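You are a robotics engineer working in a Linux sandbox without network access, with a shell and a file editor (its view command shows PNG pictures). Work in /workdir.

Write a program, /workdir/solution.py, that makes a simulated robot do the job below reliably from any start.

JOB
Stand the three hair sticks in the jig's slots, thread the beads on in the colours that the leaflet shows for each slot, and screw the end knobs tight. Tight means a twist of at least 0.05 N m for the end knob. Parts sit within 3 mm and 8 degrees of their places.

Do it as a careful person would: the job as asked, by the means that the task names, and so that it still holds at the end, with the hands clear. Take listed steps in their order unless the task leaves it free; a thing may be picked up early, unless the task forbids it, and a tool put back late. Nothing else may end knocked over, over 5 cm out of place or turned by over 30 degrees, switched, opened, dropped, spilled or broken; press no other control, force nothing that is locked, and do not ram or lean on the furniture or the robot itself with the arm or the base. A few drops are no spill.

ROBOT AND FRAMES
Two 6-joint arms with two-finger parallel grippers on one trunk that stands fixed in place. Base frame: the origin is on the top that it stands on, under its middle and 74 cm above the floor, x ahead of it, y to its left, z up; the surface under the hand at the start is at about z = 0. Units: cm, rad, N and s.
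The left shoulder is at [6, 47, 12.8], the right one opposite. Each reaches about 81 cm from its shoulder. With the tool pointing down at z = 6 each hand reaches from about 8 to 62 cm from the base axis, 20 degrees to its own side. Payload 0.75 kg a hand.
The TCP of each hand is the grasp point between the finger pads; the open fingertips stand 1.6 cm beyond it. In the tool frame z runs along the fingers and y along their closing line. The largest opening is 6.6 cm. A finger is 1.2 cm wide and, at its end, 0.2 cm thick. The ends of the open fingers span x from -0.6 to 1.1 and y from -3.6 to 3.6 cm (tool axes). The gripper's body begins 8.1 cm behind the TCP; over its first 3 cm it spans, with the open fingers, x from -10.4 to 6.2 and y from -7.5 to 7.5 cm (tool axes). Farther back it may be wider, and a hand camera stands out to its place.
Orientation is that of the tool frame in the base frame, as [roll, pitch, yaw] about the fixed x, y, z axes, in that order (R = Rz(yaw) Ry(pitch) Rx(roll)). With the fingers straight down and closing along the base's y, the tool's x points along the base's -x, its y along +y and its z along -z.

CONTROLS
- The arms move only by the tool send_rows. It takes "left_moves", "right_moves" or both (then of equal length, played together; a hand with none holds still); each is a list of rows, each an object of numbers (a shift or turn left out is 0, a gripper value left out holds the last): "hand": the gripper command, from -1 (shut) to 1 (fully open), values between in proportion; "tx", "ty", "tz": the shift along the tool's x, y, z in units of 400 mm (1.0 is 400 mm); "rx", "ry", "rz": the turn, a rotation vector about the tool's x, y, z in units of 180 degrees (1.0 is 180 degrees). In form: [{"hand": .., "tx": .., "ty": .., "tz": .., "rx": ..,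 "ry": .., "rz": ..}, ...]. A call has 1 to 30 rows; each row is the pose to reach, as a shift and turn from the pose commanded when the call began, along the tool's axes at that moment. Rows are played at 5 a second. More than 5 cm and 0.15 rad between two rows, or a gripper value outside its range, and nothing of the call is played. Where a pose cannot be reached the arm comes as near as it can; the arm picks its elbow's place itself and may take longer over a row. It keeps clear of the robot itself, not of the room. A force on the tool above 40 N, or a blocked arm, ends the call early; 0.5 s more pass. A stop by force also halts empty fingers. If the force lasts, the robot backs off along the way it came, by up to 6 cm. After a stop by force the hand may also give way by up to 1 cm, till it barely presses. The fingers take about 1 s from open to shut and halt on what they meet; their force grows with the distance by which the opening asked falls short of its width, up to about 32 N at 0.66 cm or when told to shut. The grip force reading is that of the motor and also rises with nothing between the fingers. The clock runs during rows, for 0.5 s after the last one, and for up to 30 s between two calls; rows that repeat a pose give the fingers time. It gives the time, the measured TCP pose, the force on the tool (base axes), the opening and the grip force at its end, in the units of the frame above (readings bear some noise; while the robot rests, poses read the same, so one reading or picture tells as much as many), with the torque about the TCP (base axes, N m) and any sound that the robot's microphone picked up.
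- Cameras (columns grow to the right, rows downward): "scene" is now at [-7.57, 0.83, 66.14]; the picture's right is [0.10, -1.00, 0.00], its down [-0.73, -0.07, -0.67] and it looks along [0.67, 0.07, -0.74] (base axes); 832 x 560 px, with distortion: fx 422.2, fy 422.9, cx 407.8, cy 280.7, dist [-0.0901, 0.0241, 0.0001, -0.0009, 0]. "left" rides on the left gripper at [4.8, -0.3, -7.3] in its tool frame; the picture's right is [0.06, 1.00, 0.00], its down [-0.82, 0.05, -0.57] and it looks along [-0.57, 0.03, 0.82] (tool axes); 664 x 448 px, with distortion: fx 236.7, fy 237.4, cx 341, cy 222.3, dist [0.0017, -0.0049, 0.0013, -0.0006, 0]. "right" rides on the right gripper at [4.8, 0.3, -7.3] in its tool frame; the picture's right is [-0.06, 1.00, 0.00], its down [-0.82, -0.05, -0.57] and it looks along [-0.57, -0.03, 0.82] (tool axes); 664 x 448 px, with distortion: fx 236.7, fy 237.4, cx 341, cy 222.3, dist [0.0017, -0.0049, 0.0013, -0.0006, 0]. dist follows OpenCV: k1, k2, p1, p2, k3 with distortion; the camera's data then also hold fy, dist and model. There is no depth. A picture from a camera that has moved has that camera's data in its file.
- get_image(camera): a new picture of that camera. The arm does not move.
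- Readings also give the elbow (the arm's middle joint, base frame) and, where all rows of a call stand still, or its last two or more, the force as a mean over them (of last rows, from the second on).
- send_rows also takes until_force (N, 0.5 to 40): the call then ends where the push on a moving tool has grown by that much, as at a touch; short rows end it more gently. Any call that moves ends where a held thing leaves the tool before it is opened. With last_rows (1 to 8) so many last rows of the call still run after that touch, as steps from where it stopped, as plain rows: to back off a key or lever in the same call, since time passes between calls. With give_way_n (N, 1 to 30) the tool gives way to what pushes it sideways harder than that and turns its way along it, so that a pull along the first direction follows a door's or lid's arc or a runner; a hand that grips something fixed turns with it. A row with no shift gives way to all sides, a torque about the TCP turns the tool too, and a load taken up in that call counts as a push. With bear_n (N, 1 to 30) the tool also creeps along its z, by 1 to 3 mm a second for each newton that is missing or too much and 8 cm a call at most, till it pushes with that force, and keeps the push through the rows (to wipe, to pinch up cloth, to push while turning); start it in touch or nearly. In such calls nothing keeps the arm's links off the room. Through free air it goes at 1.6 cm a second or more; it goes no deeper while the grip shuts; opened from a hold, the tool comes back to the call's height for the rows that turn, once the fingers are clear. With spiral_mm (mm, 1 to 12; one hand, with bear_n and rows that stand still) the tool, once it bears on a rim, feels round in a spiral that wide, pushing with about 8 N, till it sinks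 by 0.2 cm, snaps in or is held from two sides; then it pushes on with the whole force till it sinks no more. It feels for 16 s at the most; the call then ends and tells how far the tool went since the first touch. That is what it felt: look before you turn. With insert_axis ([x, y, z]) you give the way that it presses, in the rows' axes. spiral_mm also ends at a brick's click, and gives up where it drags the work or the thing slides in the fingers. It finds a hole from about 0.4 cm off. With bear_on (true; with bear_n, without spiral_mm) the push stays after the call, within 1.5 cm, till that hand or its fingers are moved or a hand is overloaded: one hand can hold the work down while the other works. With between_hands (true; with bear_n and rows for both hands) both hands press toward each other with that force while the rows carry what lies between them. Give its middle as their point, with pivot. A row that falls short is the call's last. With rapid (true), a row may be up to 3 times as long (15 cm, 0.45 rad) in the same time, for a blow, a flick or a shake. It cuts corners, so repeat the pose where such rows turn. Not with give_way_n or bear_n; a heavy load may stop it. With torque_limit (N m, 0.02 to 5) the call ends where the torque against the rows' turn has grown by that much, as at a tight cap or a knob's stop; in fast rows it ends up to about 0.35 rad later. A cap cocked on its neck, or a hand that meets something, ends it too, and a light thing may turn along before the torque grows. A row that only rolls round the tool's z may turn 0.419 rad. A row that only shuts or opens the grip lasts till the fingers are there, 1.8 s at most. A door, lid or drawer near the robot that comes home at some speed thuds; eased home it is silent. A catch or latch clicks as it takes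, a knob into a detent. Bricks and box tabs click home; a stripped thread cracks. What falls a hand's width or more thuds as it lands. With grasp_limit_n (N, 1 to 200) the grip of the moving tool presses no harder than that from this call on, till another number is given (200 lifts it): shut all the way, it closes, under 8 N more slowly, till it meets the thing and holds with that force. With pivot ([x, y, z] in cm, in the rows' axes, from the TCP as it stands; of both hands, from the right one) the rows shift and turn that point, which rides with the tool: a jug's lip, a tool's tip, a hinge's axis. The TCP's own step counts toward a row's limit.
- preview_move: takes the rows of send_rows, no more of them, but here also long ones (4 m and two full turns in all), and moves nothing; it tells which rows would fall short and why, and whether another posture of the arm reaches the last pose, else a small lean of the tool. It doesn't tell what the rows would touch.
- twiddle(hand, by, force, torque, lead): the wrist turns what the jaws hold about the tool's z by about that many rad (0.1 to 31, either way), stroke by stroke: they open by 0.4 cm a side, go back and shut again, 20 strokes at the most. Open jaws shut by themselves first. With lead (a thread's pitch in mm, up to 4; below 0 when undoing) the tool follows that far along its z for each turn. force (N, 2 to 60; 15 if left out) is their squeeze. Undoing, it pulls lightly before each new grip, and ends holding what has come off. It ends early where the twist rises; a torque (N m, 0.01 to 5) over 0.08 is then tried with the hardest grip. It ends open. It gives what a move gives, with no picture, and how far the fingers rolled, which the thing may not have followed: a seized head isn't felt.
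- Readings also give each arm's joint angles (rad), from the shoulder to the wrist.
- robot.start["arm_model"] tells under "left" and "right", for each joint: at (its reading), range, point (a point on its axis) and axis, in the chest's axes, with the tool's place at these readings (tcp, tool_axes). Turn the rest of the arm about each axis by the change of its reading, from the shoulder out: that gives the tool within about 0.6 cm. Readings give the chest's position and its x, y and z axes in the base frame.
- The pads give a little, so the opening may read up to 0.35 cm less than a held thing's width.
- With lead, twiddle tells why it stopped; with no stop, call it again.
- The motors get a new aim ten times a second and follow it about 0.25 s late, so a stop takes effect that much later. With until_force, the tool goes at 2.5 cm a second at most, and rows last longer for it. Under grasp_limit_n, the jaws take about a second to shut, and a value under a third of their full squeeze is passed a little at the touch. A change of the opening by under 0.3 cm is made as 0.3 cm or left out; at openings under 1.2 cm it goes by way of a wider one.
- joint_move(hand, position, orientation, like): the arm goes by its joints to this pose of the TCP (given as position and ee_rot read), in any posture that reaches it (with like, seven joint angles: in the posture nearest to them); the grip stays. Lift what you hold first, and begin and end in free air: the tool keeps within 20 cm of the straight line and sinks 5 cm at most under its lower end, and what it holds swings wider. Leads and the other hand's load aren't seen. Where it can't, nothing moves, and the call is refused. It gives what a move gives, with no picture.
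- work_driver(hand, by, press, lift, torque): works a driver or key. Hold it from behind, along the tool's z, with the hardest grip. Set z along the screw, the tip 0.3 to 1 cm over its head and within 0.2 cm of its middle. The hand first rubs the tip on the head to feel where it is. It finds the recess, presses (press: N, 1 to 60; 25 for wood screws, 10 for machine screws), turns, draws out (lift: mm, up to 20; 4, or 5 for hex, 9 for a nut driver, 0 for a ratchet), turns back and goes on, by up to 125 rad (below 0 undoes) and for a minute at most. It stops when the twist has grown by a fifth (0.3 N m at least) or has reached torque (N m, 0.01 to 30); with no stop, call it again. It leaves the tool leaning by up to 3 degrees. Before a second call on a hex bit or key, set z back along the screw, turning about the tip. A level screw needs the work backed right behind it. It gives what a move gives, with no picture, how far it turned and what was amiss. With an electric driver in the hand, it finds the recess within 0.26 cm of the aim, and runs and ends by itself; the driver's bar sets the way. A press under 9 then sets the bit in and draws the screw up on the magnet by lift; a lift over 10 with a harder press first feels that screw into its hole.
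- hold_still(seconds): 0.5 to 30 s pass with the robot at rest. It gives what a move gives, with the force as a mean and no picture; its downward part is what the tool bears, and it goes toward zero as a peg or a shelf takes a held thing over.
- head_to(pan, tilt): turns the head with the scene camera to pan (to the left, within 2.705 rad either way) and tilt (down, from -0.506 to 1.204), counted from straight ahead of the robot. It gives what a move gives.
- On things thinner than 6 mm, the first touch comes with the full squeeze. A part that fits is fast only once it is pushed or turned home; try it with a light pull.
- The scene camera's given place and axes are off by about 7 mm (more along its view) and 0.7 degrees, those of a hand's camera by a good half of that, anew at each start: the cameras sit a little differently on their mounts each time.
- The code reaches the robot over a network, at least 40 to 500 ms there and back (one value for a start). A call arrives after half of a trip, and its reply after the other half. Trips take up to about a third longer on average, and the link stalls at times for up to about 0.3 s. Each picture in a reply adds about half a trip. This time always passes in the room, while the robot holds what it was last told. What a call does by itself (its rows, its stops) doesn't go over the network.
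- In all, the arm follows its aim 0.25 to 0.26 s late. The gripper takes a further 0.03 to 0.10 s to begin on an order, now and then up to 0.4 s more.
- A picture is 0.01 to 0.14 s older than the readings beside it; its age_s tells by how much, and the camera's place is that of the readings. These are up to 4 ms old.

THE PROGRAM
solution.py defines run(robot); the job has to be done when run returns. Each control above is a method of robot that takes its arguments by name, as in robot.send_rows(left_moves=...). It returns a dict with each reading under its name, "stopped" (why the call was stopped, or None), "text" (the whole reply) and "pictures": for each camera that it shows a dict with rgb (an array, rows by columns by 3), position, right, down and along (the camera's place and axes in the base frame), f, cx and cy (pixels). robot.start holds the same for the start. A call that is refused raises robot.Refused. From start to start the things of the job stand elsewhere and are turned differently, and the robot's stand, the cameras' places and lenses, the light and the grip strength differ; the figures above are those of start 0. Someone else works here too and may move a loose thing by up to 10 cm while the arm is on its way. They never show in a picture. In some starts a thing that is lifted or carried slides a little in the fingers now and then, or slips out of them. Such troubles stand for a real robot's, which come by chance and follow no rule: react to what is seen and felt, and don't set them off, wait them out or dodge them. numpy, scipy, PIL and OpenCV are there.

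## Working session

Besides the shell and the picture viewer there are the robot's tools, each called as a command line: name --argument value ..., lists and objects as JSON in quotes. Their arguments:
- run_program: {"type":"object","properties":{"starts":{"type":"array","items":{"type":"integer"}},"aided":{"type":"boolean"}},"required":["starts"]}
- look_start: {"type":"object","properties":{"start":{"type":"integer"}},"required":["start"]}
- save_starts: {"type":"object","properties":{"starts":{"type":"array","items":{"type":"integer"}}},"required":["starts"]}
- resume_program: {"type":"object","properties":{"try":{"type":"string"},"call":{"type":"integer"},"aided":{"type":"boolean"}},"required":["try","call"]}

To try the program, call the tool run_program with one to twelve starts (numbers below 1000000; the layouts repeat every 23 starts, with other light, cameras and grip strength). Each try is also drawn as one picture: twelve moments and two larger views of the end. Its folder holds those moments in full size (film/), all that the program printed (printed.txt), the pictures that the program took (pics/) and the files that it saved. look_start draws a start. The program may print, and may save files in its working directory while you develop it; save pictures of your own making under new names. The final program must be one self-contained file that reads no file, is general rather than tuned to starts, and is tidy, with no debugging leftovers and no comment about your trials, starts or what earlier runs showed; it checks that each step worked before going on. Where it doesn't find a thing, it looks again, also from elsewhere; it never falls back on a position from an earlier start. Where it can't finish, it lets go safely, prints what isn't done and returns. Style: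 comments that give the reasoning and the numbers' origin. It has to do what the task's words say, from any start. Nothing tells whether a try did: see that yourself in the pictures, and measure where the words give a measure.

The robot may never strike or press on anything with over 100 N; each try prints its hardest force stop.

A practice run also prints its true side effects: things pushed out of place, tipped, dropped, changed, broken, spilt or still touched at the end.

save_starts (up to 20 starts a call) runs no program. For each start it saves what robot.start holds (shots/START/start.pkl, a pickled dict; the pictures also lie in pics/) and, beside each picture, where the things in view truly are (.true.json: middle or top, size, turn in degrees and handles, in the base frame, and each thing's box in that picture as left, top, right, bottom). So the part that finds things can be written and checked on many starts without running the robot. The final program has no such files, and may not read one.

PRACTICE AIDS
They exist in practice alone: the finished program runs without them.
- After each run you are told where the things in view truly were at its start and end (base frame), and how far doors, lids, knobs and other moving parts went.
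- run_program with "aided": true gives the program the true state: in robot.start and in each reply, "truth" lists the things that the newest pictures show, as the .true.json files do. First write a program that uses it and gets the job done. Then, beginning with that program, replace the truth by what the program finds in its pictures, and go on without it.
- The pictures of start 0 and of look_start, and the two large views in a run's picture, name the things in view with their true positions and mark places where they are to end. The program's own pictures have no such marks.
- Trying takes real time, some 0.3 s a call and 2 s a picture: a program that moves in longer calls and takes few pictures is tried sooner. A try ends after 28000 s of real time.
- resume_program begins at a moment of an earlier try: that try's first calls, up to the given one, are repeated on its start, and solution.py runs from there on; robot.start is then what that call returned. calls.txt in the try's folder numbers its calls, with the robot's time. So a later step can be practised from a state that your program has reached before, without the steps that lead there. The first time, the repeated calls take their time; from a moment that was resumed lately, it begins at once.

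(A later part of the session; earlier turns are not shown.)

run_program --starts '[177,186,187,188,189,190,191,192,193,194,195,196]'

```text
start 177: the program ran to its end; ended at 1870 s after 1133 calls; force stops 0; side effects: none; picture: runs/067_start177/film.png
truly, at the start (base frame, cm): hair stick middle [28.0, 44.2, 8.6], turned -61.0 degrees; green bead middle [26.1, 14.4, 0.6], turned 19.0 degrees; white bead middle [18.8, 9.2, 0.6], turned -143.0 degrees; pink bead middle [46.1, 9.7, 0.6], turned -93.0 degrees; white bead middle [24.0, 26.8, 0.6], turned -69.0 degrees; hair stick middle [32.5, 44.9, 8.6], turned -126.0 degrees; blue bead middle [41.0, 8.0, 0.6], turned 165.0 degrees; yellow bead middle [43.8, -8.8, 0.6], turned 42.0 degrees; blue bead middle [18.2, 34.8, 0.6], turned 179.0 degrees; white bead middle [23.3, 3.3, 0.6], turned 168.0 degrees; hair stick middle [37.4, 45.3, 8.6], turned -16.0 degrees; pink bead middle [45.3, 21.0, 0.6], turned 130.0 degrees; green bead middle [18.3, 16.3, 0.6], turned 165.0 degrees; yellow bead middle [23.0, 18.5, 0.6], turned 35.0 degrees; pink bead middle [35.4, 32.0, 0.6], turned -91.0 degrees; end knob middle [42.5, 15.7, 0.7], turned -63.0 degrees
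truly, at the end (base frame, cm): hair stick middle [33.0, 11.2, 9.0], turned -88.0 degrees; green bead middle [33.1, 11.3, 13.2], turned 178.0 degrees; white bead middle [32.9, 17.1, 15.6], turned -69.0 degrees; pink bead middle [33.1, 11.3, 15.6], turned -25.0 degrees; white bead middle [32.9, 22.9, 13.2], turned -101.0 degrees; hair stick middle [32.9, 17.0, 9.0], turned 88.0 degrees; blue bead middle [32.9, 17.1, 14.4], turned 177.0 degrees; yellow bead middle [33.1, 11.3, 14.4], turned 98.0 degrees; blue bead middle [32.9, 17.1, 12.0], turned -122.0 degrees; white bead middle [32.9, 22.9, 15.6], turned -144.0 degrees; hair stick middle [33.0, 22.8, 9.0], turned -89.0 degrees; pink bead middle [33.1, 11.3, 12.0], turned -165.0 degrees; green bead middle [32.9, 22.8, 12.0], turned -96.0 degrees; yellow bead middle [32.9, 17.1, 13.2], turned 94.0 degrees; pink bead middle [32.9, 22.9, 14.4], turned -42.0 degrees; end knob middle [32.9, 17.0, 16.9], turned -29.0 degrees
While trying to stand a stick in slot 2: the blade did not go into the slot.
While trying to stand a stick in slot 2: the stick was not made out in the hand.
The job is done.
calls 1133 cpu 71

start 186: the program ran to its end; ended at 1830 s after 1079 calls; force stops 0; side effects: none; picture: runs/067_start186/film.png
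truly, at the start (base frame, cm): hair stick middle [38.3, 36.4, 8.6], turned -93.0 degrees; green bead middle [49.6, -0.8, 0.6], turned 63.0 degrees; white bead middle [24.4, 22.1, 0.6], turned -114.0 degrees; pink bead middle [42.0, -0.4, 0.6], turned 134.0 degrees; white bead middle [28.3, 18.6, 0.6], turned 84.0 degrees; hair stick middle [42.4, 34.6, 8.6], turned -158.0 degrees; blue bead middle [49.1, 3.4, 0.6], turned -91.0 degrees; yellow bead middle [28.2, -3.8, 0.6], turned -51.0 degrees; blue bead middle [30.1, 40.1, 0.6], turned -25.0 degrees; white bead middle [41.2, -7.5, 0.6], turned -85.0 degrees; hair stick middle [46.8, 32.4, 8.6], turned -48.0 degrees; pink bead middle [22.4, 13.5, 0.6], turned 87.0 degrees; green bead middle [30.6, 25.0, 0.6], turned -133.0 degrees; yellow bead middle [17.0, 20.9, 0.6], turned -35.0 degrees; pink bead middle [46.8, 14.4, 0.6], turned -41.0 degrees; end knob middle [48.0, 8.0, 0.7], turned -85.0 degrees
truly, at the end (base frame, cm): hair stick middle [38.0, 11.2, 9.0], turned -89.0 degrees; green bead middle [38.1, 11.2, 13.2], turned -18.0 degrees; white bead middle [38.1, 22.8, 15.6], turned 20.0 degrees; pink bead middle [38.1, 22.8, 14.4], turned 172.0 degrees; white bead middle [38.1, 22.7, 13.2], turned -59.0 degrees; hair stick middle [38.0, 17.0, 9.0], turned -91.0 degrees; blue bead middle [38.1, 17.0, 14.4], turned -4.0 degrees; yellow bead middle [38.1, 16.9, 13.2], turned 7.0 degrees; blue bead middle [38.1, 17.0, 12.0], turned 1.0 degrees; white bead middle [38.1, 17.0, 15.6], turned -31.0 degrees; hair stick middle [38.1, 22.8, 9.0], turned -90.0 degrees; pink bead middle [38.1, 11.2, 15.6], turned -96.0 degrees; green bead middle [38.1, 22.8, 12.0], turned 79.0 degrees; yellow bead middle [38.0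, 11.3, 14.4], turned 157.0 degrees; pink bead middle [38.1, 11.3, 12.0], turned 22.0 degrees; end knob middle [38.0, 11.2, 16.9], turned 9.0 degrees
While trying to thread bead 2 in slot 3: the bead did not slide down the pin.
The job is done.
calls 1079 cpu 50

start 187: the program ran to its end; ended at 2007 s after 1030 calls; force stops 0; side effects: none; picture: runs/067_start187/film.png
truly, at the start (base frame, cm): hair stick middle [33.9, 39.5, 8.6], turned -70.0 degrees; green bead middle [53.2, -7.5, 0.6], turned 172.0 degrees; white bead middle [25.3, 31.6, 0.6], turned -149.0 degrees; pink bead middle [50.4, -0.6, 0.6], turned 169.0 degrees; white bead middle [49.8, 32.5, 0.6], turned 58.0 degrees; hair stick middle [38.5, 39.5, 8.6], turned -135.0 degrees; blue bead middle [19.3, 19.2, 0.6], turned 137.0 degrees; yellow bead middle [21.0, 5.3, 0.6], turned 48.0 degrees; blue bead middle [26.8, 25.5, 0.6], turned 172.0 degrees; white bead middle [27.3, -3.2, 0.6], turned -167.0 degrees; hair stick middle [43.4, 39.1, 8.6], turned -25.0 degrees; pink bead middle [49.9, 19.4, 0.6], turned 44.0 degrees; green bead middle [33.6, 0.9, 0.6], turned 114.0 degrees; yellow bead middle [19.9, 36.7, 0.6], turned 167.0 degrees; pink bead middle [47.9, 23.2, 0.6], turned 58.0 degrees; end knob middle [50.2, 15.3, 0.7], turned -63.0 degrees
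truly, at the end (base frame, cm): hair stick middle [38.0, 11.2, 9.0], turned -90.0 degrees; green bead middle [38.1, 22.9, 12.0], turned -179.0 degrees; white bead middle [38.1, 22.9, 15.6], turned -125.0 degrees; pink bead middle [38.1, 11.1, 15.6], turned -122.0 degrees; white bead middle [38.1, 22.9, 13.2], turned -150.0 degrees; hair stick middle [38.0, 17.0, 9.0], turned -91.0 degrees; blue bead middle [38.1, 16.9, 14.4], turned 174.0 degrees; yellow bead middle [38.0, 17.0, 13.2], turned 119.0 degrees; blue bead middle [38.1, 16.9, 12.0], turned -120.0 degrees; white bead middle [38.1, 17.0, 15.6], turned -114.0 degrees; hair stick middle [38.1, 22.9, 9.0], turned -90.0 degrees; pink bead middle [38.1, 22.9, 14.4], turned 115.0 degrees; green bead middle [38.0, 11.2, 13.2], turned -92.0 degrees; yellow bead middle [38.0, 11.2, 14.4], turned 162.0 degrees; pink bead middle [38.0, 11.2, 12.0], turned 100.0 degrees; end knob middle [38.1, 22.9, 16.9], turned 101.0 degrees
While trying to thread bead 2 in slot 3: the green part is no longer in place.
While trying to thread bead 4 in slot 3: the bead did not slide down the pin.
The job is done.
calls 1030 cpu 46

start 188: the program ran to its end; ended at 1760 s after 916 calls; force stops 0; side effects: none; picture: runs/067_start188/film.png
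truly, at the start (base frame, cm): hair stick middle [28.9, 39.6, 8.6], turned -68.0 degrees; green bead middle [42.5, 13.0, 0.6], turned -93.0 degrees; white bead middle [24.9, 8.4, 0.6], turned -78.0 degrees; pink bead middle [28.9, -2.2, 0.6], turned 28.0 degrees; white bead middle [42.7, 18.6, 0.6], turned 171.0 degrees; hair stick middle [33.5, 39.8, 8.6], turned -133.0 degrees; blue bead middle [41.0, 9.3, 0.6], turned -76.0 degrees; yellow bead middle [24.5, -7.2, 0.6], turned 152.0 degrees; blue bead middle [25.5, 32.4, 0.6], turned -150.0 degrees; white bead middle [37.9, 1.8, 0.6], turned -89.0 degrees; hair stick middle [38.4, 39.7, 8.6], turned -23.0 degrees; pink bead middle [34.8, 29.8, 0.6], turned 17.0 degrees; green bead middle [19.0, -0.7, 0.6], turned 71.0 degrees; yellow bead middle [26.0, 47.3, 0.6], turned 129.0 degrees; pink bead middle [40.2, 25.4, 0.6], turned 153.0 degrees; end knob middle [43.5, 3.1, 0.7], turned -98.0 degrees
truly, at the end (base frame, cm): hair stick middle [33.0, 11.2, 9.0], turned -90.0 degrees; green bead middle [33.1, 22.8, 12.0], turned 6.0 degrees; white bead middle [33.0, 22.8, 15.6], turned 32.0 degrees; pink bead middle [32.9, 11.3, 15.6], turned 69.0 degrees; white bead middle [33.0, 17.1, 15.6], turned -123.0 degrees; hair stick middle [33.0, 17.0, 9.0], turned -91.0 degrees; blue bead middle [33.0, 17.1, 14.4], turned -119.0 degrees; yellow bead middle [33.0, 17.1, 13.2], turned -33.0 degrees; blue bead middle [33.0, 17.1, 12.0], turned -117.0 degrees; white bead middle [33.0, 22.8, 13.2], turned -18.0 degrees; hair stick middle [33.0, 22.8, 9.0], turned -91.0 degrees; pink bead middle [33.0, 22.8, 14.4], turned -89.0 degrees; green bead middle [32.9, 11.3, 13.2], turned -177.0 degrees; yellow bead middle [32.9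, 11.3, 14.4], turned 115.0 degrees; pink bead middle [32.9, 11.3, 12.0], turned -175.0 degrees; end knob middle [33.0, 17.0, 16.9], turned -158.0 degrees
The job is done.
calls 916 cpu 38

start 189: the program ran to its end; ended at 1598 s after 947 calls; force stops 0; side effects: none; picture: runs/067_start189/film.png
truly, at the start (base frame, cm): hair stick middle [34.8, 40.7, 8.6], turned -60.0 degrees; green bead middle [22.9, 7.9, 0.6], turned 128.0 degrees; white bead middle [22.6, 12.7, 0.6], turned -113.0 degrees; pink bead middle [36.6, -3.3, 0.6], turned 58.0 degrees; white bead middle [49.6, 43.1, 0.6], turned 142.0 degrees; hair stick middle [39.3, 41.4, 8.6], turned -125.0 degrees; blue bead middle [43.3, 5.0, 0.6], turned -159.0 degrees; yellow bead middle [19.6, -1.4, 0.6], turned -127.0 degrees; blue bead middle [17.6, 23.4, 0.6], turned 137.0 degrees; white bead middle [28.2, 0.8, 0.6], turned -29.0 degrees; hair stick middle [44.2, 42.0, 8.6], turned -15.0 degrees; pink bead middle [43.0, 20.8, 0.6], turned -98.0 degrees; green bead middle [16.6, 9.7, 0.6], turned 22.0 degrees; yellow bead middle [24.7, 37.1, 0.6], turned -142.0 degrees; pink bead middle [22.1, 29.9, 0.6], turned 122.0 degrees; end knob middle [44.3, 10.4, 0.7], turned 139.0 degrees
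truly, at the end (base frame, cm): hair stick middle [33.0, 11.2, 9.0], turned -91.0 degrees; green bead middle [33.1, 22.9, 12.0], turned 179.0 degrees; white bead middle [33.1, 22.9, 13.2], turned -57.0 degrees; pink bead middle [33.1, 22.9, 14.4], turned -102.0 degrees; white bead middle [33.1, 17.0, 15.6], turned 117.0 degrees; hair stick middle [33.0, 17.0, 9.0], turned -91.0 degrees; blue bead middle [33.1, 17.0, 12.0], turned -128.0 degrees; yellow bead middle [33.1, 17.0, 13.2], turned -73.0 degrees; blue bead middle [33.1, 16.9, 14.4], turned 177.0 degrees; white bead middle [33.1, 22.9, 15.6], turned 32.0 degrees; hair stick middle [33.0, 22.8, 9.0], turned -91.0 degrees; pink bead middle [33.1, 11.1, 12.0], turned -57.0 degrees; green bead middle [33.0, 11.1, 13.2], turned 88.0 degrees; yellow bead middle [33.0, 11.1, 14.4], turned -116.0 degrees; pink bead middle [33.0, 11.1, 15.6], turned 177.0 degrees; end knob middle [33.0, 11.1, 16.9], turned 175.0 degrees
The job is done.
calls 947 cpu 39

start 190: the program ran to its end; ended at 1493 s after 964 calls; force stops 0; side effects: none; picture: runs/067_start190/film.png
truly, at the start (base frame, cm): hair stick middle [20.5, 38.4, 8.6], turned -50.0 degrees; green bead middle [43.8, 7.8, 0.6], turned -106.0 degrees; white bead middle [14.0, 29.3, 0.6], turned 111.0 degrees; pink bead middle [23.6, 0.2, 0.6], turned 147.0 degrees; white bead middle [36.2, 40.3, 0.6], turned -144.0 degrees; hair stick middle [24.8, 39.9, 8.6], turned -115.0 degrees; blue bead middle [44.6, 26.8, 0.6], turned -149.0 degrees; yellow bead middle [27.7, -3.6, 0.6], turned -66.0 degrees; blue bead middle [18.0, 16.6, 0.6], turned 43.0 degrees; white bead middle [34.2, 3.8, 0.6], turned 161.0 degrees; hair stick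 middle [29.6, 41.3, 8.6], turned -5.0 degrees; pink bead middle [24.1, 24.8, 0.6], turned 94.0 degrees; green bead middle [44.4, 19.0, 0.6], turned -133.0 degrees; yellow bead middle [25.8, 5.3, 0.6], turned -11.0 degrees; pink bead middle [20.7, 28.6, 0.6], turned 174.0 degrees; end knob middle [39.5, 2.0, 0.7], turned -74.0 degrees
truly, at the end (base frame, cm): hair stick middle [32.9, 11.2, 9.0], turned -91.0 degrees; green bead middle [32.9, 22.8, 12.0], turned -96.0 degrees; white bead middle [32.8, 17.0, 15.6], turned 164.0 degrees; pink bead middle [32.8, 11.2, 15.6], turned -142.0 degrees; white bead middle [32.9, 22.9, 15.6], turned -81.0 degrees; hair stick middle [32.9, 17.0, 9.0], turned -91.0 degrees; blue bead middle [32.9, 17.0, 12.0], turned -51.0 degrees; yellow bead middle [32.9, 17.0, 13.2], turned -9.0 degrees; blue bead middle [32.8, 17.0, 14.4], turned 120.0 degrees; white bead middle [32.9, 22.9, 13.2], turned -86.0 degrees; hair stick middle [32.9, 22.8, 9.0], turned -87.0 degrees; pink bead middle [32.9, 11.2, 12.0], turned 60.0 degrees; green bead middle [32.9, 11.2, 13.2], turned -92.0 degrees; yellow bead middle [32.9, 11.2, 14.4], turned 103.0 degrees; pink bead middle [32.9, 22.8, 14.4], turned -54.0 degrees; end knob middle [32.8, 17.0, 16.9], turned -26.0 degrees
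The job is done.
calls 964 cpu 37

start 191: the program ran to its end; ended at 1519 s after 908 calls; force stops 0; side effects: none; picture: runs/067_start191/film.png
truly, at the start (base frame, cm): hair stick middle [30.0, 47.0, 8.6], turned -73.0 degrees; green bead middle [40.9, 22.6, 0.6], turned 91.0 degrees; white bead middle [22.0, 38.8, 0.6], turned 55.0 degrees; pink bead middle [23.8, 8.6, 0.6], turned -112.0 degrees; white bead middle [22.4, 15.7, 0.6], turned -63.0 degrees; hair stick middle [34.6, 46.7, 8.6], turned -138.0 degrees; blue bead middle [21.3, 21.8, 0.6], turned 173.0 degrees; yellow bead middle [14.0, 5.8, 0.6], turned 133.0 degrees; blue bead middle [40.9, 9.9, 0.6], turned 145.0 degrees; white bead middle [43.3, 3.8, 0.6], turned -92.0 degrees; hair stick middle [39.4, 46.1, 8.6], turned -28.0 degrees; pink bead middle [47.4, 47.9, 0.6], turned 123.0 degrees; green bead middle [20.1, 31.7, 0.6], turned -44.0 degrees; yellow bead middle [44.7, 10.6, 0.6], turned 103.0 degrees; pink bead middle [12.4, 11.2, 0.6], turned -15.0 degrees; end knob middle [45.7, 15.0, 0.7], turned -102.0 degrees
truly, at the end (base frame, cm): hair stick middle [33.0, 16.2, 9.0], turned -90.0 degrees; green bead middle [33.1, 27.8, 12.0], turned 91.0 degrees; white bead middle [33.0, 22.0, 15.6], turned 80.0 degrees; pink bead middle [33.1, 27.8, 14.4], turned -55.0 degrees; white bead middle [33.0, 27.9, 15.6], turned 9.0 degrees; hair stick middle [33.0, 22.0, 9.0], turned -90.0 degrees; blue bead middle [33.0, 22.0, 14.4], turned -124.0 degrees; yellow bead middle [33.1, 16.1, 14.4], turned -158.0 degrees; blue bead middle [33.0, 22.0, 12.0], turned 118.0 degrees; white bead middle [33.1, 27.8, 13.2], turned 11.0 degrees; hair stick middle [33.0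, 27.8, 9.0], turned -89.0 degrees; pink bead middle [33.0, 16.1, 12.0], turned 121.0 degrees; green bead middle [33.1, 16.1, 13.2], turned -8.0 degrees; yellow bead middle [33.1, 21.9, 13.2], turned 159.0 degrees; pink bead middle [33.0, 16.0, 15.6], turned 49.0 degrees; end knob middle [33.0, 27.8, 16.9], turned -17.0 degrees
The job is done.
calls 908 cpu 35

start 192: the program ran to its end; ended at 1614 s after 939 calls; force stops 0; side effects: none; picture: runs/067_start192/film.png
truly, at the start (base frame, cm): hair stick middle [34.8, 41.4, 8.6], turned -51.0 degrees; green bead middle [15.6, 1.7, 0.6], turned 112.0 degrees; white bead middle [40.2, 23.9, 0.6], turned 164.0 degrees; pink bead middle [38.2, 0.4, 0.6], turned 99.0 degrees; white bead middle [22.1, -0.6, 0.6], turned -124.0 degrees; hair stick middle [39.1, 42.9, 8.6], turned -116.0 degrees; blue bead middle [23.5, 19.7, 0.6], turned -82.0 degrees; yellow bead middle [26.0, -0.6, 0.6], turned -98.0 degrees; blue bead middle [20.7, 23.4, 0.6], turned 122.0 degrees; white bead middle [46.3, -2.8, 0.6], turned -175.0 degrees; hair stick middle [43.9, 44.2, 8.6], turned -6.0 degrees; pink bead middle [19.7, 33.2, 0.6], turned 136.0 degrees; green bead middle [45.5, 21.4, 0.6], turned 84.0 degrees; yellow bead middle [27.9, 32.0, 0.6], turned -177.0 degrees; pink bead middle [20.9, 27.8, 0.6], turned -127.0 degrees; end knob middle [43.7, 9.1, 0.7], turned -101.0 degrees
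truly, at the end (base frame, cm): hair stick middle [33.0, 11.3, 9.0], turned -88.0 degrees; green bead middle [33.1, 11.3, 13.2], turned 179.0 degrees; white bead middle [32.9, 22.8, 13.2], turned -171.0 degrees; pink bead middle [33.1, 11.3, 12.0], turned 157.0 degrees; white bead middle [32.9, 22.8, 15.6], turned -51.0 degrees; hair stick middle [33.0, 17.0, 9.0], turned -91.0 degrees; blue bead middle [33.1, 16.9, 14.4], turned 44.0 degrees; yellow bead middle [33.1, 16.9, 13.2], turned -109.0 degrees; blue bead middle [33.1, 17.0, 12.0], turned 173.0 degrees; white bead middle [33.1, 16.9, 15.6], turned 123.0 degrees; hair stick middle [33.0, 22.8, 9.0], turned -89.0 degrees; pink bead middle [33.1, 11.4, 15.6], turned -178.0 degrees; green bead middle [32.9, 22.8, 12.0], turned 180.0 degrees; yellow bead middle [33.0, 11.4, 14.4], turned -149.0 degrees; pink bead middle [32.9, 22.8, 14.4], turned -84.0 degrees; end knob middle [32.9, 22.8, 16.9], turned -63.0 degrees
The job is done.
calls 939 cpu 36

start 193: the program ran to its end; ended at 1991 s after 1069 calls; force stops 0; side effects: none; picture: runs/067_start193/film.png
truly, at the start (base frame, cm): hair stick middle [26.5, 32.0, 8.6], turned -58.0 degrees; green bead middle [45.8, 9.9, 0.6], turned 22.0 degrees; white bead middle [29.4, 41.8, 0.6], turned -162.0 degrees; pink bead middle [33.7, 2.6, 0.6], turned 165.0 degrees; white bead middle [41.0, 47.3, 0.6], turned 36.0 degrees; hair stick middle [31.0, 32.9, 8.6], turned -123.0 degrees; blue bead middle [28.0, 16.0, 0.6], turned 137.0 degrees; yellow bead middle [38.3, -4.1, 0.6], turned 142.0 degrees; blue bead middle [15.4, 11.2, 0.6], turned 150.0 degrees; white bead middle [54.4, -13.7, 0.6], turned 73.0 degrees; hair stick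 middle [35.8, 33.6, 8.6], turned -13.0 degrees; pink bead middle [19.6, 20.2, 0.6], turned -116.0 degrees; green bead middle [50.2, 27.1, 0.6], turned -59.0 degrees; yellow bead middle [23.7, 14.9, 0.6], turned -46.0 degrees; pink bead middle [45.3, 27.4, 0.6], turned -5.0 degrees; end knob middle [46.0, 21.9, 0.7], turned -23.0 degrees
truly, at the end (base frame, cm): hair stick middle [38.0, 11.2, 9.0], turned -91.0 degrees; green bead middle [38.0, 11.2, 13.2], turned -2.0 degrees; white bead middle [37.9, 23.0, 13.2], turned -140.0 degrees; pink bead middle [37.9, 23.0, 14.4], turned -108.0 degrees; white bead middle [37.9, 23.0, 15.6], turned 41.0 degrees; hair stick middle [37.9, 17.0, 9.0], turned -92.0 degrees; blue bead middle [37.9, 17.0, 12.0], turned -62.0 degrees; yellow bead middle [38.0, 11.2, 14.4], turned -171.0 degrees; blue bead middle [37.9, 17.0, 14.4], turned -126.0 degrees; white bead middle [37.9, 17.0, 15.6], turned -95.0 degrees; hair stick middle [37.9, 22.9, 9.0], turned -88.0 degrees; pink bead middle [38.0, 11.2, 15.6], turned -61.0 degrees; green bead middle [37.9, 22.9, 12.0], turned 6.0 degrees; yellow bead middle [37.9, 17.0, 13.2], turned 7.0 degrees; pink bead middle [38.0, 11.2, 12.0], turned 10.0 degrees; end knob middle [37.9, 22.9, 16.9], turned -64.0 degrees
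The job is done.
calls 1069 cpu 67

start 194: the program ran to its end; ended at 1742 s after 948 calls; force stops 0; side effects: none; picture: runs/067_start194/film.png
truly, at the start (base frame, cm): hair stick middle [31.8, 38.9, 8.6], turned -73.0 degrees; green bead middle [19.3, 10.7, 0.6], turned -105.0 degrees; white bead middle [24.3, 32.6, 0.6], turned 6.0 degrees; pink bead middle [23.8, 10.0, 0.6], turned 124.0 degrees; white bead middle [20.8, 22.1, 0.6], turned -109.0 degrees; hair stick middle [36.4, 38.6, 8.6], turned -138.0 degrees; blue bead middle [22.2, 3.4, 0.6], turned -52.0 degrees; yellow bead middle [28.2, -3.4, 0.6], turned -15.0 degrees; blue bead middle [35.7, 30.7, 0.6], turned 50.0 degrees; white bead middle [35.2, -1.7, 0.6], turned 126.0 degrees; hair stick middle [41.2, 38.0, 8.6], turned -28.0 degrees; pink bead middle [13.4, 21.7, 0.6], turned 161.0 degrees; green bead middle [26.0, 3.9, 0.6], turned 75.0 degrees; yellow bead middle [19.5, 36.3, 0.6], turned 124.0 degrees; pink bead middle [9.5, 24.8, 0.6], turned -54.0 degrees; end knob middle [37.8, 3.8, 0.7], turned -108.0 degrees
truly, at the end (base frame, cm): hair stick middle [33.0, 11.2, 9.0], turned -93.0 degrees; green bead middle [32.9, 11.1, 13.2], turned 80.0 degrees; white bead middle [32.9, 22.7, 15.6], turned 16.0 degrees; pink bead middle [32.9, 11.1, 12.0], turned 145.0 degrees; white bead middle [33.1, 17.1, 15.6], turned -56.0 degrees; hair stick middle [33.0, 17.0, 9.0], turned -91.0 degrees; blue bead middle [33.1, 17.0, 14.4], turned -3.0 degrees; yellow bead middle [33.1, 17.1, 13.2], turned 46.0 degrees; blue bead middle [33.1, 17.1, 12.0], turned -62.0 degrees; white bead middle [32.9, 22.8, 13.2], turned 156.0 degrees; hair stick middle [32.9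, 22.8, 9.0], turned -89.0 degrees; pink bead middle [32.9, 11.1, 15.6], turned -139.0 degrees; green bead middle [32.9, 22.8, 12.0], turned -88.0 degrees; yellow bead middle [32.9, 11.1, 14.4], turned -173.0 degrees; pink bead middle [32.8, 22.8, 14.4], turned 32.0 degrees; end knob middle [32.9, 22.8, 16.9], turned -61.0 degrees
The job is done.
calls 948 cpu 39

start 195: the program ran to its end; ended at 1524 s after 1011 calls; force stops 0; side effects: none; picture: runs/067_start195/film.png
truly, at the start (base frame, cm): hair stick middle [27.4, 44.1, 8.6], turned -86.0 degrees; green bead middle [41.3, 34.3, 0.6], turned -24.0 degrees; white bead middle [30.3, 25.3, 0.6], turned 138.0 degrees; pink bead middle [25.9, 1.6, 0.6], turned 107.0 degrees; white bead middle [44.4, 30.6, 0.6], turned 99.0 degrees; hair stick middle [31.7, 42.8, 8.6], turned -151.0 degrees; blue bead middle [46.0, 13.2, 0.6], turned -71.0 degrees; yellow bead middle [23.4, -9.5, 0.6], turned 81.0 degrees; blue bead middle [20.6, 12.8, 0.6], turned 174.0 degrees; white bead middle [51.9, -7.7, 0.6], turned -173.0 degrees; hair stick middle [36.3, 41.1, 8.6], turned -41.0 degrees; pink bead middle [24.1, 20.3, 0.6], turned -46.0 degrees; green bead middle [22.9, 24.3, 0.6], turned -123.0 degrees; yellow bead middle [43.1, 48.4, 0.6], turned 161.0 degrees; pink bead middle [49.8, 26.1, 0.6], turned 166.0 degrees; end knob middle [44.2, 3.4, 0.7], turned 111.0 degrees
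truly, at the end (base frame, cm): hair stick middle [38.0, 11.2, 9.0], turned -90.0 degrees; green bead middle [38.0, 22.9, 12.0], turned 2.0 degrees; white bead middle [37.9, 22.9, 15.6], turned -74.0 degrees; pink bead middle [37.9, 22.9, 14.4], turned -179.0 degrees; white bead middle [38.0, 22.8, 13.2], turned 128.0 degrees; hair stick middle [38.0, 17.0, 9.0], turned -91.0 degrees; blue bead middle [38.0, 17.0, 12.0], turned -61.0 degrees; yellow bead middle [37.9, 17.0, 13.2], turned 157.0 degrees; blue bead middle [37.9, 17.0, 14.4], turned -125.0 degrees; white bead middle [37.9, 17.0, 15.6], turned -43.0 degrees; hair stick middle [38.0, 22.8, 9.0], turned -91.0 degrees; pink bead middle [38.1, 11.2, 15.6], turned 13.0 degrees; green bead middle [38.1, 11.2, 13.2], turned -90.0 degrees; yellow bead middle [38.1, 11.2, 14.4], turned 161.0 degrees; pink bead middle [38.1, 11.2, 12.0], turned -153.0 degrees; end knob middle [37.9, 22.9, 16.9], turned 126.0 degrees
While trying to thread bead 1 in slot 3: the bead did not slide down the pin.
The job is done.
calls 1011 cpu 42

start 196: the program ran to its end; ended at 1587 s after 975 calls; force stops 0; side effects: none; picture: runs/067_start196/film.png
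truly, at the start (base frame, cm): hair stick middle [19.1, 45.6, 8.6], turned -83.0 degrees; green bead middle [43.9, 23.2, 0.6], turned 142.0 degrees; white bead middle [21.5, 27.6, 0.6], turned 59.0 degrees; pink bead middle [39.8, 3.7, 0.6], turned 159.0 degrees; white bead middle [16.1, 26.7, 0.6], turned 32.0 degrees; hair stick middle [24.5, 44.2, 8.5], turned -95.0 degrees; blue bead middle [21.6, 18.4, 0.6], turned 178.0 degrees; yellow bead middle [34.9, -6.7, 0.6], turned -168.0 degrees; blue bead middle [23.6, 35.5, 0.6], turned -161.0 degrees; white bead middle [21.1, -3.2, 0.6], turned 78.0 degrees; hair stick middle [28.2, 43.2, 8.6], turned -38.0 degrees; pink bead middle [16.0, 13.2, 0.6], turned -36.0 degrees; green bead middle [30.1, 29.9, 0.6], turned -56.0 degrees; yellow bead middle [44.7, 16.9, 0.6], turned 78.0 degrees; pink bead middle [28.3, 33.8, 0.6], turned -117.0 degrees; end knob middle [41.6, 8.3, 0.7], turned -74.0 degrees
truly, at the end (base frame, cm): hair stick middle [33.1, 11.2, 9.0], turned -91.0 degrees; green bead middle [33.1, 11.1, 13.2], turned 171.0 degrees; white bead middle [33.1, 22.8, 13.2], turned 101.0 degrees; pink bead middle [33.1, 22.8, 14.4], turned -148.0 degrees; white bead middle [33.1, 16.9, 15.6], turned 85.0 degrees; hair stick middle [33.0, 16.9, 9.0], turned -93.0 degrees; blue bead middle [33.1, 16.9, 14.4], turned -142.0 degrees; yellow bead middle [33.1, 11.1, 14.4], turned -78.0 degrees; blue bead middle [33.1, 16.9, 12.0], turned -113.0 degrees; white bead middle [33.1, 22.8, 15.6], turned 158.0 degrees; hair stick middle [33.0, 22.8, 9.0], turned -91.0 degrees; pink bead middle [33.1, 11.1, 15.6], turned 27.0 degrees; green bead middle [33.1, 22.8, 12.0], turned -11.0 degrees; yellow bead middle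 [33.1, 16.9, 13.2], turned 147.0 degrees; pink bead middle [33.1, 11.1, 12.0], turned -104.0 degrees; end knob middle [33.1, 22.8, 16.9], turned -40.0 degrees
While trying to thread bead 1 in slot 1: the green part is no longer in place.
The job is done.
calls 975 cpu 48
```

```bash
cd /workdir; cp hist/built_f.py solution.py; sed -n '/stand a stick in slot 2/,/stand a stick in slot 1/p' runs/067_start177/notes.txt | cut -c1-130 | head -40; grep -h strung runs/06[67]_*/notes.txt | awk '{print $4}' | sort -n | head -8 | tr '\n' ' '; echo; grep -h -B1 "did not slide" runs/067_*/notes.txt | grep " down" | grep -v TROUBLE; for d in runs/06[567]_*; do echo -n "$(grep -c 'snug [0-9-]' $d/notes.txt)/$(grep -c 'no stop' $d/notes.txt) "; done; echo; grep -h "stroke False" runs/06[567]_*/notes.txt | awk '{print int($4)}' | sort -n | uniq -c | tr '\n' ' '
```

```text
93| == stand a stick in slot 2 130.00 93
95| stick 0.38 34 0.47 [31.32 46.32 10.5 ] [0.02 0.03 1.  ]
98| stick 0.45 72 0.51 [31.34 46.31 10.51] [0.06 0.01 1.  ]
101| grip 1.19 20.30
129| turn 144 0.03 [0.66 0.72 0.81 0.94 0.97 0.95 0.99 1.   0.88 0.79 0.7  0.52]
141| held 31 0.56 [0.09 0.01 0.84] [-0.85 -0.02 10.49]
141| point [-0.22  0.04] 0.86
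144| drift 0.91 235 [-0.09 -0.16  0.03  0.05 -0.11 -0.04]
148|   peck 0 [ 0.01 -0.06 -0.03] 2.30
154| held 31 0.49 [-0.12 -0.02  0.82] [-4.92 -0.11  9.25]
154|   depth [-0.01 -0.06 -0.02] [ 3.68  1.46 -3.51]
155| TROUBLE the blade did not go into the slot 
168| held 31 0.58 [0.09 0.01 0.84] [-0.89 -0.07 10.49]
168| point [-0.22  0.06] 0.85
195| turn 1 0.03 [0.65 0.72 0.8  0.92 0.95 0.93 0.99 0.98 0.87 0.76 0.7  0.51]
207| held 31 0.58 [0.09 0.01 0.84] [-0.89 -0.06 10.49]
207| point [-0.22  0.08] 0.81
210| drift 0.91 232 [-0.24  0.24  0.27  0.05 -0.04 -0.08]
215|   peck 0 [-0.04  0.   -0.05] 2.30
221| held 31 0.43 [ 0.14 -0.01  0.77] [-0.88 -0.02 10.42]
221| TROUBLE the stick was not made out in the hand 
225| held 31 0.61 [-0.09  0.06  1.2 ] [-0.79  0.22 10.88]
225| hole 0.87 [ 0.64 -0.2   0.  ]
228|   hole [0. 0.] -0.50 [ 0.04 -0.06 -0.12]
229|   hole [0. 0.] -1 [ 0.03  0.03 -0.09]
230|   hole [0. 0.] -1.60 [0.08 0.03 0.  ]
231|   hole [0. 0.] -2.30 [ 0.05 -0.01  0.02]
232|   hole [0. 0.] -3 [-0.01 -0.02 -0.05]
233| held 31 0.52 [-0.19  0.03  1.49] [-0.56  0.04 11.18]
233|   point [-0.21 -0.16 -3.34]
237| stick 0.46 42 0.48 [32.57 45.83 10.54] [ 0.02 -0.01  1.  ]
240| stick 0.48 75 0.52 [32.61 45.76 10.55] [ 0.08 -0.03  1.  ]
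243| grip 1.19 21.20
271| turn 164 0.02 [0.74 0.81 0.93 0.93 0.91 0.97 0.91 0.82 0.74 0.59 0.43 0.65]
283| held 1 0.70 [0.1  0.01 0.92] [ 1.08  0.02 10.57]
283| point [-0.58  0.02] 0.83
286| drift 0.92 283 [-0.08  0.32  0.16 -0.    0.03 -0.01]
290|   peck 0 [ 0.05  0.06 -0.1 ] 2.60
296| held 1 0.72 [0.13 0.01 0.87] [ 0.88  0.04 10.54]
296|   depth [-0.04 -0.   -0.19] [-0.33 -0.1  -4.09]
0.37 0.47 0.55 0.55 0.57 0.57 0.58 0.59 
450|   down -0.90 [ 0.   -0.08 -0.37] -0.10
626|   down -0.55 [ 0.1  -0.01 -0.46] 5.90
310|   down -1.40 [-0.01 -0.03 -0.44] 1.90
6/0 0/0 6/0 8/0 6/1 6/0 6/0 6/0 6/0 6/0 6/0 6/0 6/2 6/0 6/1 6/0 0/0 6/0 6/3 6/0 6/0 6/0 6/0 6/0 6/0 6/0 6/0 6/0 6/0 6/0 6/0 6/0 8/0 6/0 6/0 6/0 
     24 37      87 38 
```

```bash
cd /workdir; head -60 solution.py; grep -niE "trial|start [0-9]|earlier run|debug|practice|TODO" solution.py | cut -c1-140; grep -nE "open\(|pickle|import " solution.py
```

```text
"""Stands three hair sticks in the jig, threads the beads as the leaflet shows, and screws the knobs tight.

The head's camera finds the jig, the rack and the leaflet. The joints read a few degrees off, so an arm
first learns its errors from views of the jig; the last millimetres of every step are then steered by its
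own camera, which sees the fingers, what they hold and the goal in one picture. The left arm does the work;
the right one only brings in parts that lie too far away. Each step is checked, and one that has failed is
taken up again from what is seen: a thing that was moved or has slipped is searched for and picked up anew.
"""

import itertools

import cv2
import numpy as np
from scipy import ndimage
from scipy.optimize import least_squares
from scipy.spatial import ConvexHull
from scipy.spatial.transform import Rotation

cv2.setNumThreads(1)


class Trouble(Exception):
    """A step did not work out; the text says which."""


class Lost(Trouble):
    """A thing was not found by the widest search, so trying again is of no use."""


MISHAPS = (Trouble, ValueError, IndexError, cv2.error)      # a view that shows nothing can leave a fit without data


# ---------------------------------------------------------------- geometry
# Lengths are in cm and angles in rad. A pose is a 4 x 4 matrix.

UP = np.array([0.0, 0.0, 1.0])
FINGERS_DOWN = np.diag([-1.0, 1.0, -1.0])


def turn(vector):
    return cv2.Rodrigues(np.asarray(vector, float))[0]


def turn_vector(matrix):
    return Rotation.from_matrix(matrix[:3, :3]).as_rotvec()


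def pose(rotation=np.eye(3), position=(0, 0, 0)):
    result = np.eye(4)
    result[:3, :3], result[:3, 3] = rotation, position
    return result


def inverse(frame):
    return pose(frame[:3, :3].T, -frame[:3, :3].T @ frame[:3, 3])


def apply(frame, points):
    return np.asarray(points, float) @ frame[:3, :3].T + frame[:3, 3]

196:    """The motion that puts most points on edges: random trials, narrowing down on the best."""
197:    trials = centre + RANDOM.normal(size=(3000, 6)) * spread
202:        index = np.clip((trials @ motion.T - offsets[0]) / STEP + 0.5, 0, len(offsets) - 1).astype(int)
203:        score = smooth[rows, index].mean(1) - 0.004 * (((trials - centre) / (spread + 1e-9)) ** 2).sum(1)
204:        elite = trials[np.argsort(-score)[:40]]
206:        trials = np.vstack([elite, a + 0.5 * (b - c) + 0.02 * RANDOM.normal(size=(1000, 6)) * spread])
1320:    trials = pixels + 10 * (shifts[:, :1, None] * along + shifts[:, 1:, None] * across)
1322:    found, beyond = evidence(trials, normals), evidence(trials[:, end] + 4 * unit(along[0]), normals[end])
1803:    hues, trials = hue_map(view, part.kind), part.looks()
1804:    for trial in trials:
1805:        shift_part(view, hues, trial, 0.5)
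1806:    return max(((merit(view, hues, trial), trial.frame) for trial in trials + part.looks()), key=lambda pair: pair[0])
1820:                for trials in zip(*(resting(kind, first.place, near.ground, stance, yaw).looks() for yaw in yaws)):
1821:                    likely = sorted(trials, key=lambda part: -shift_part(view, hues, part, 0.4))[:5]
2136:    trials = pixels + (view.project(tip + shifts) - view.project(tip))[:, None]
2138:    score = (sample(yellow, trials - 1.3 * normals) - sample(yellow, trials + 1.3 * normals)) @ (
10:import itertools
12:import cv2
13:import numpy as np
14:from scipy import ndimage
15:from scipy.optimize import least_squares
16:from scipy.spatial import ConvexHull
17:from scipy.spatial.transform import Rotation
```

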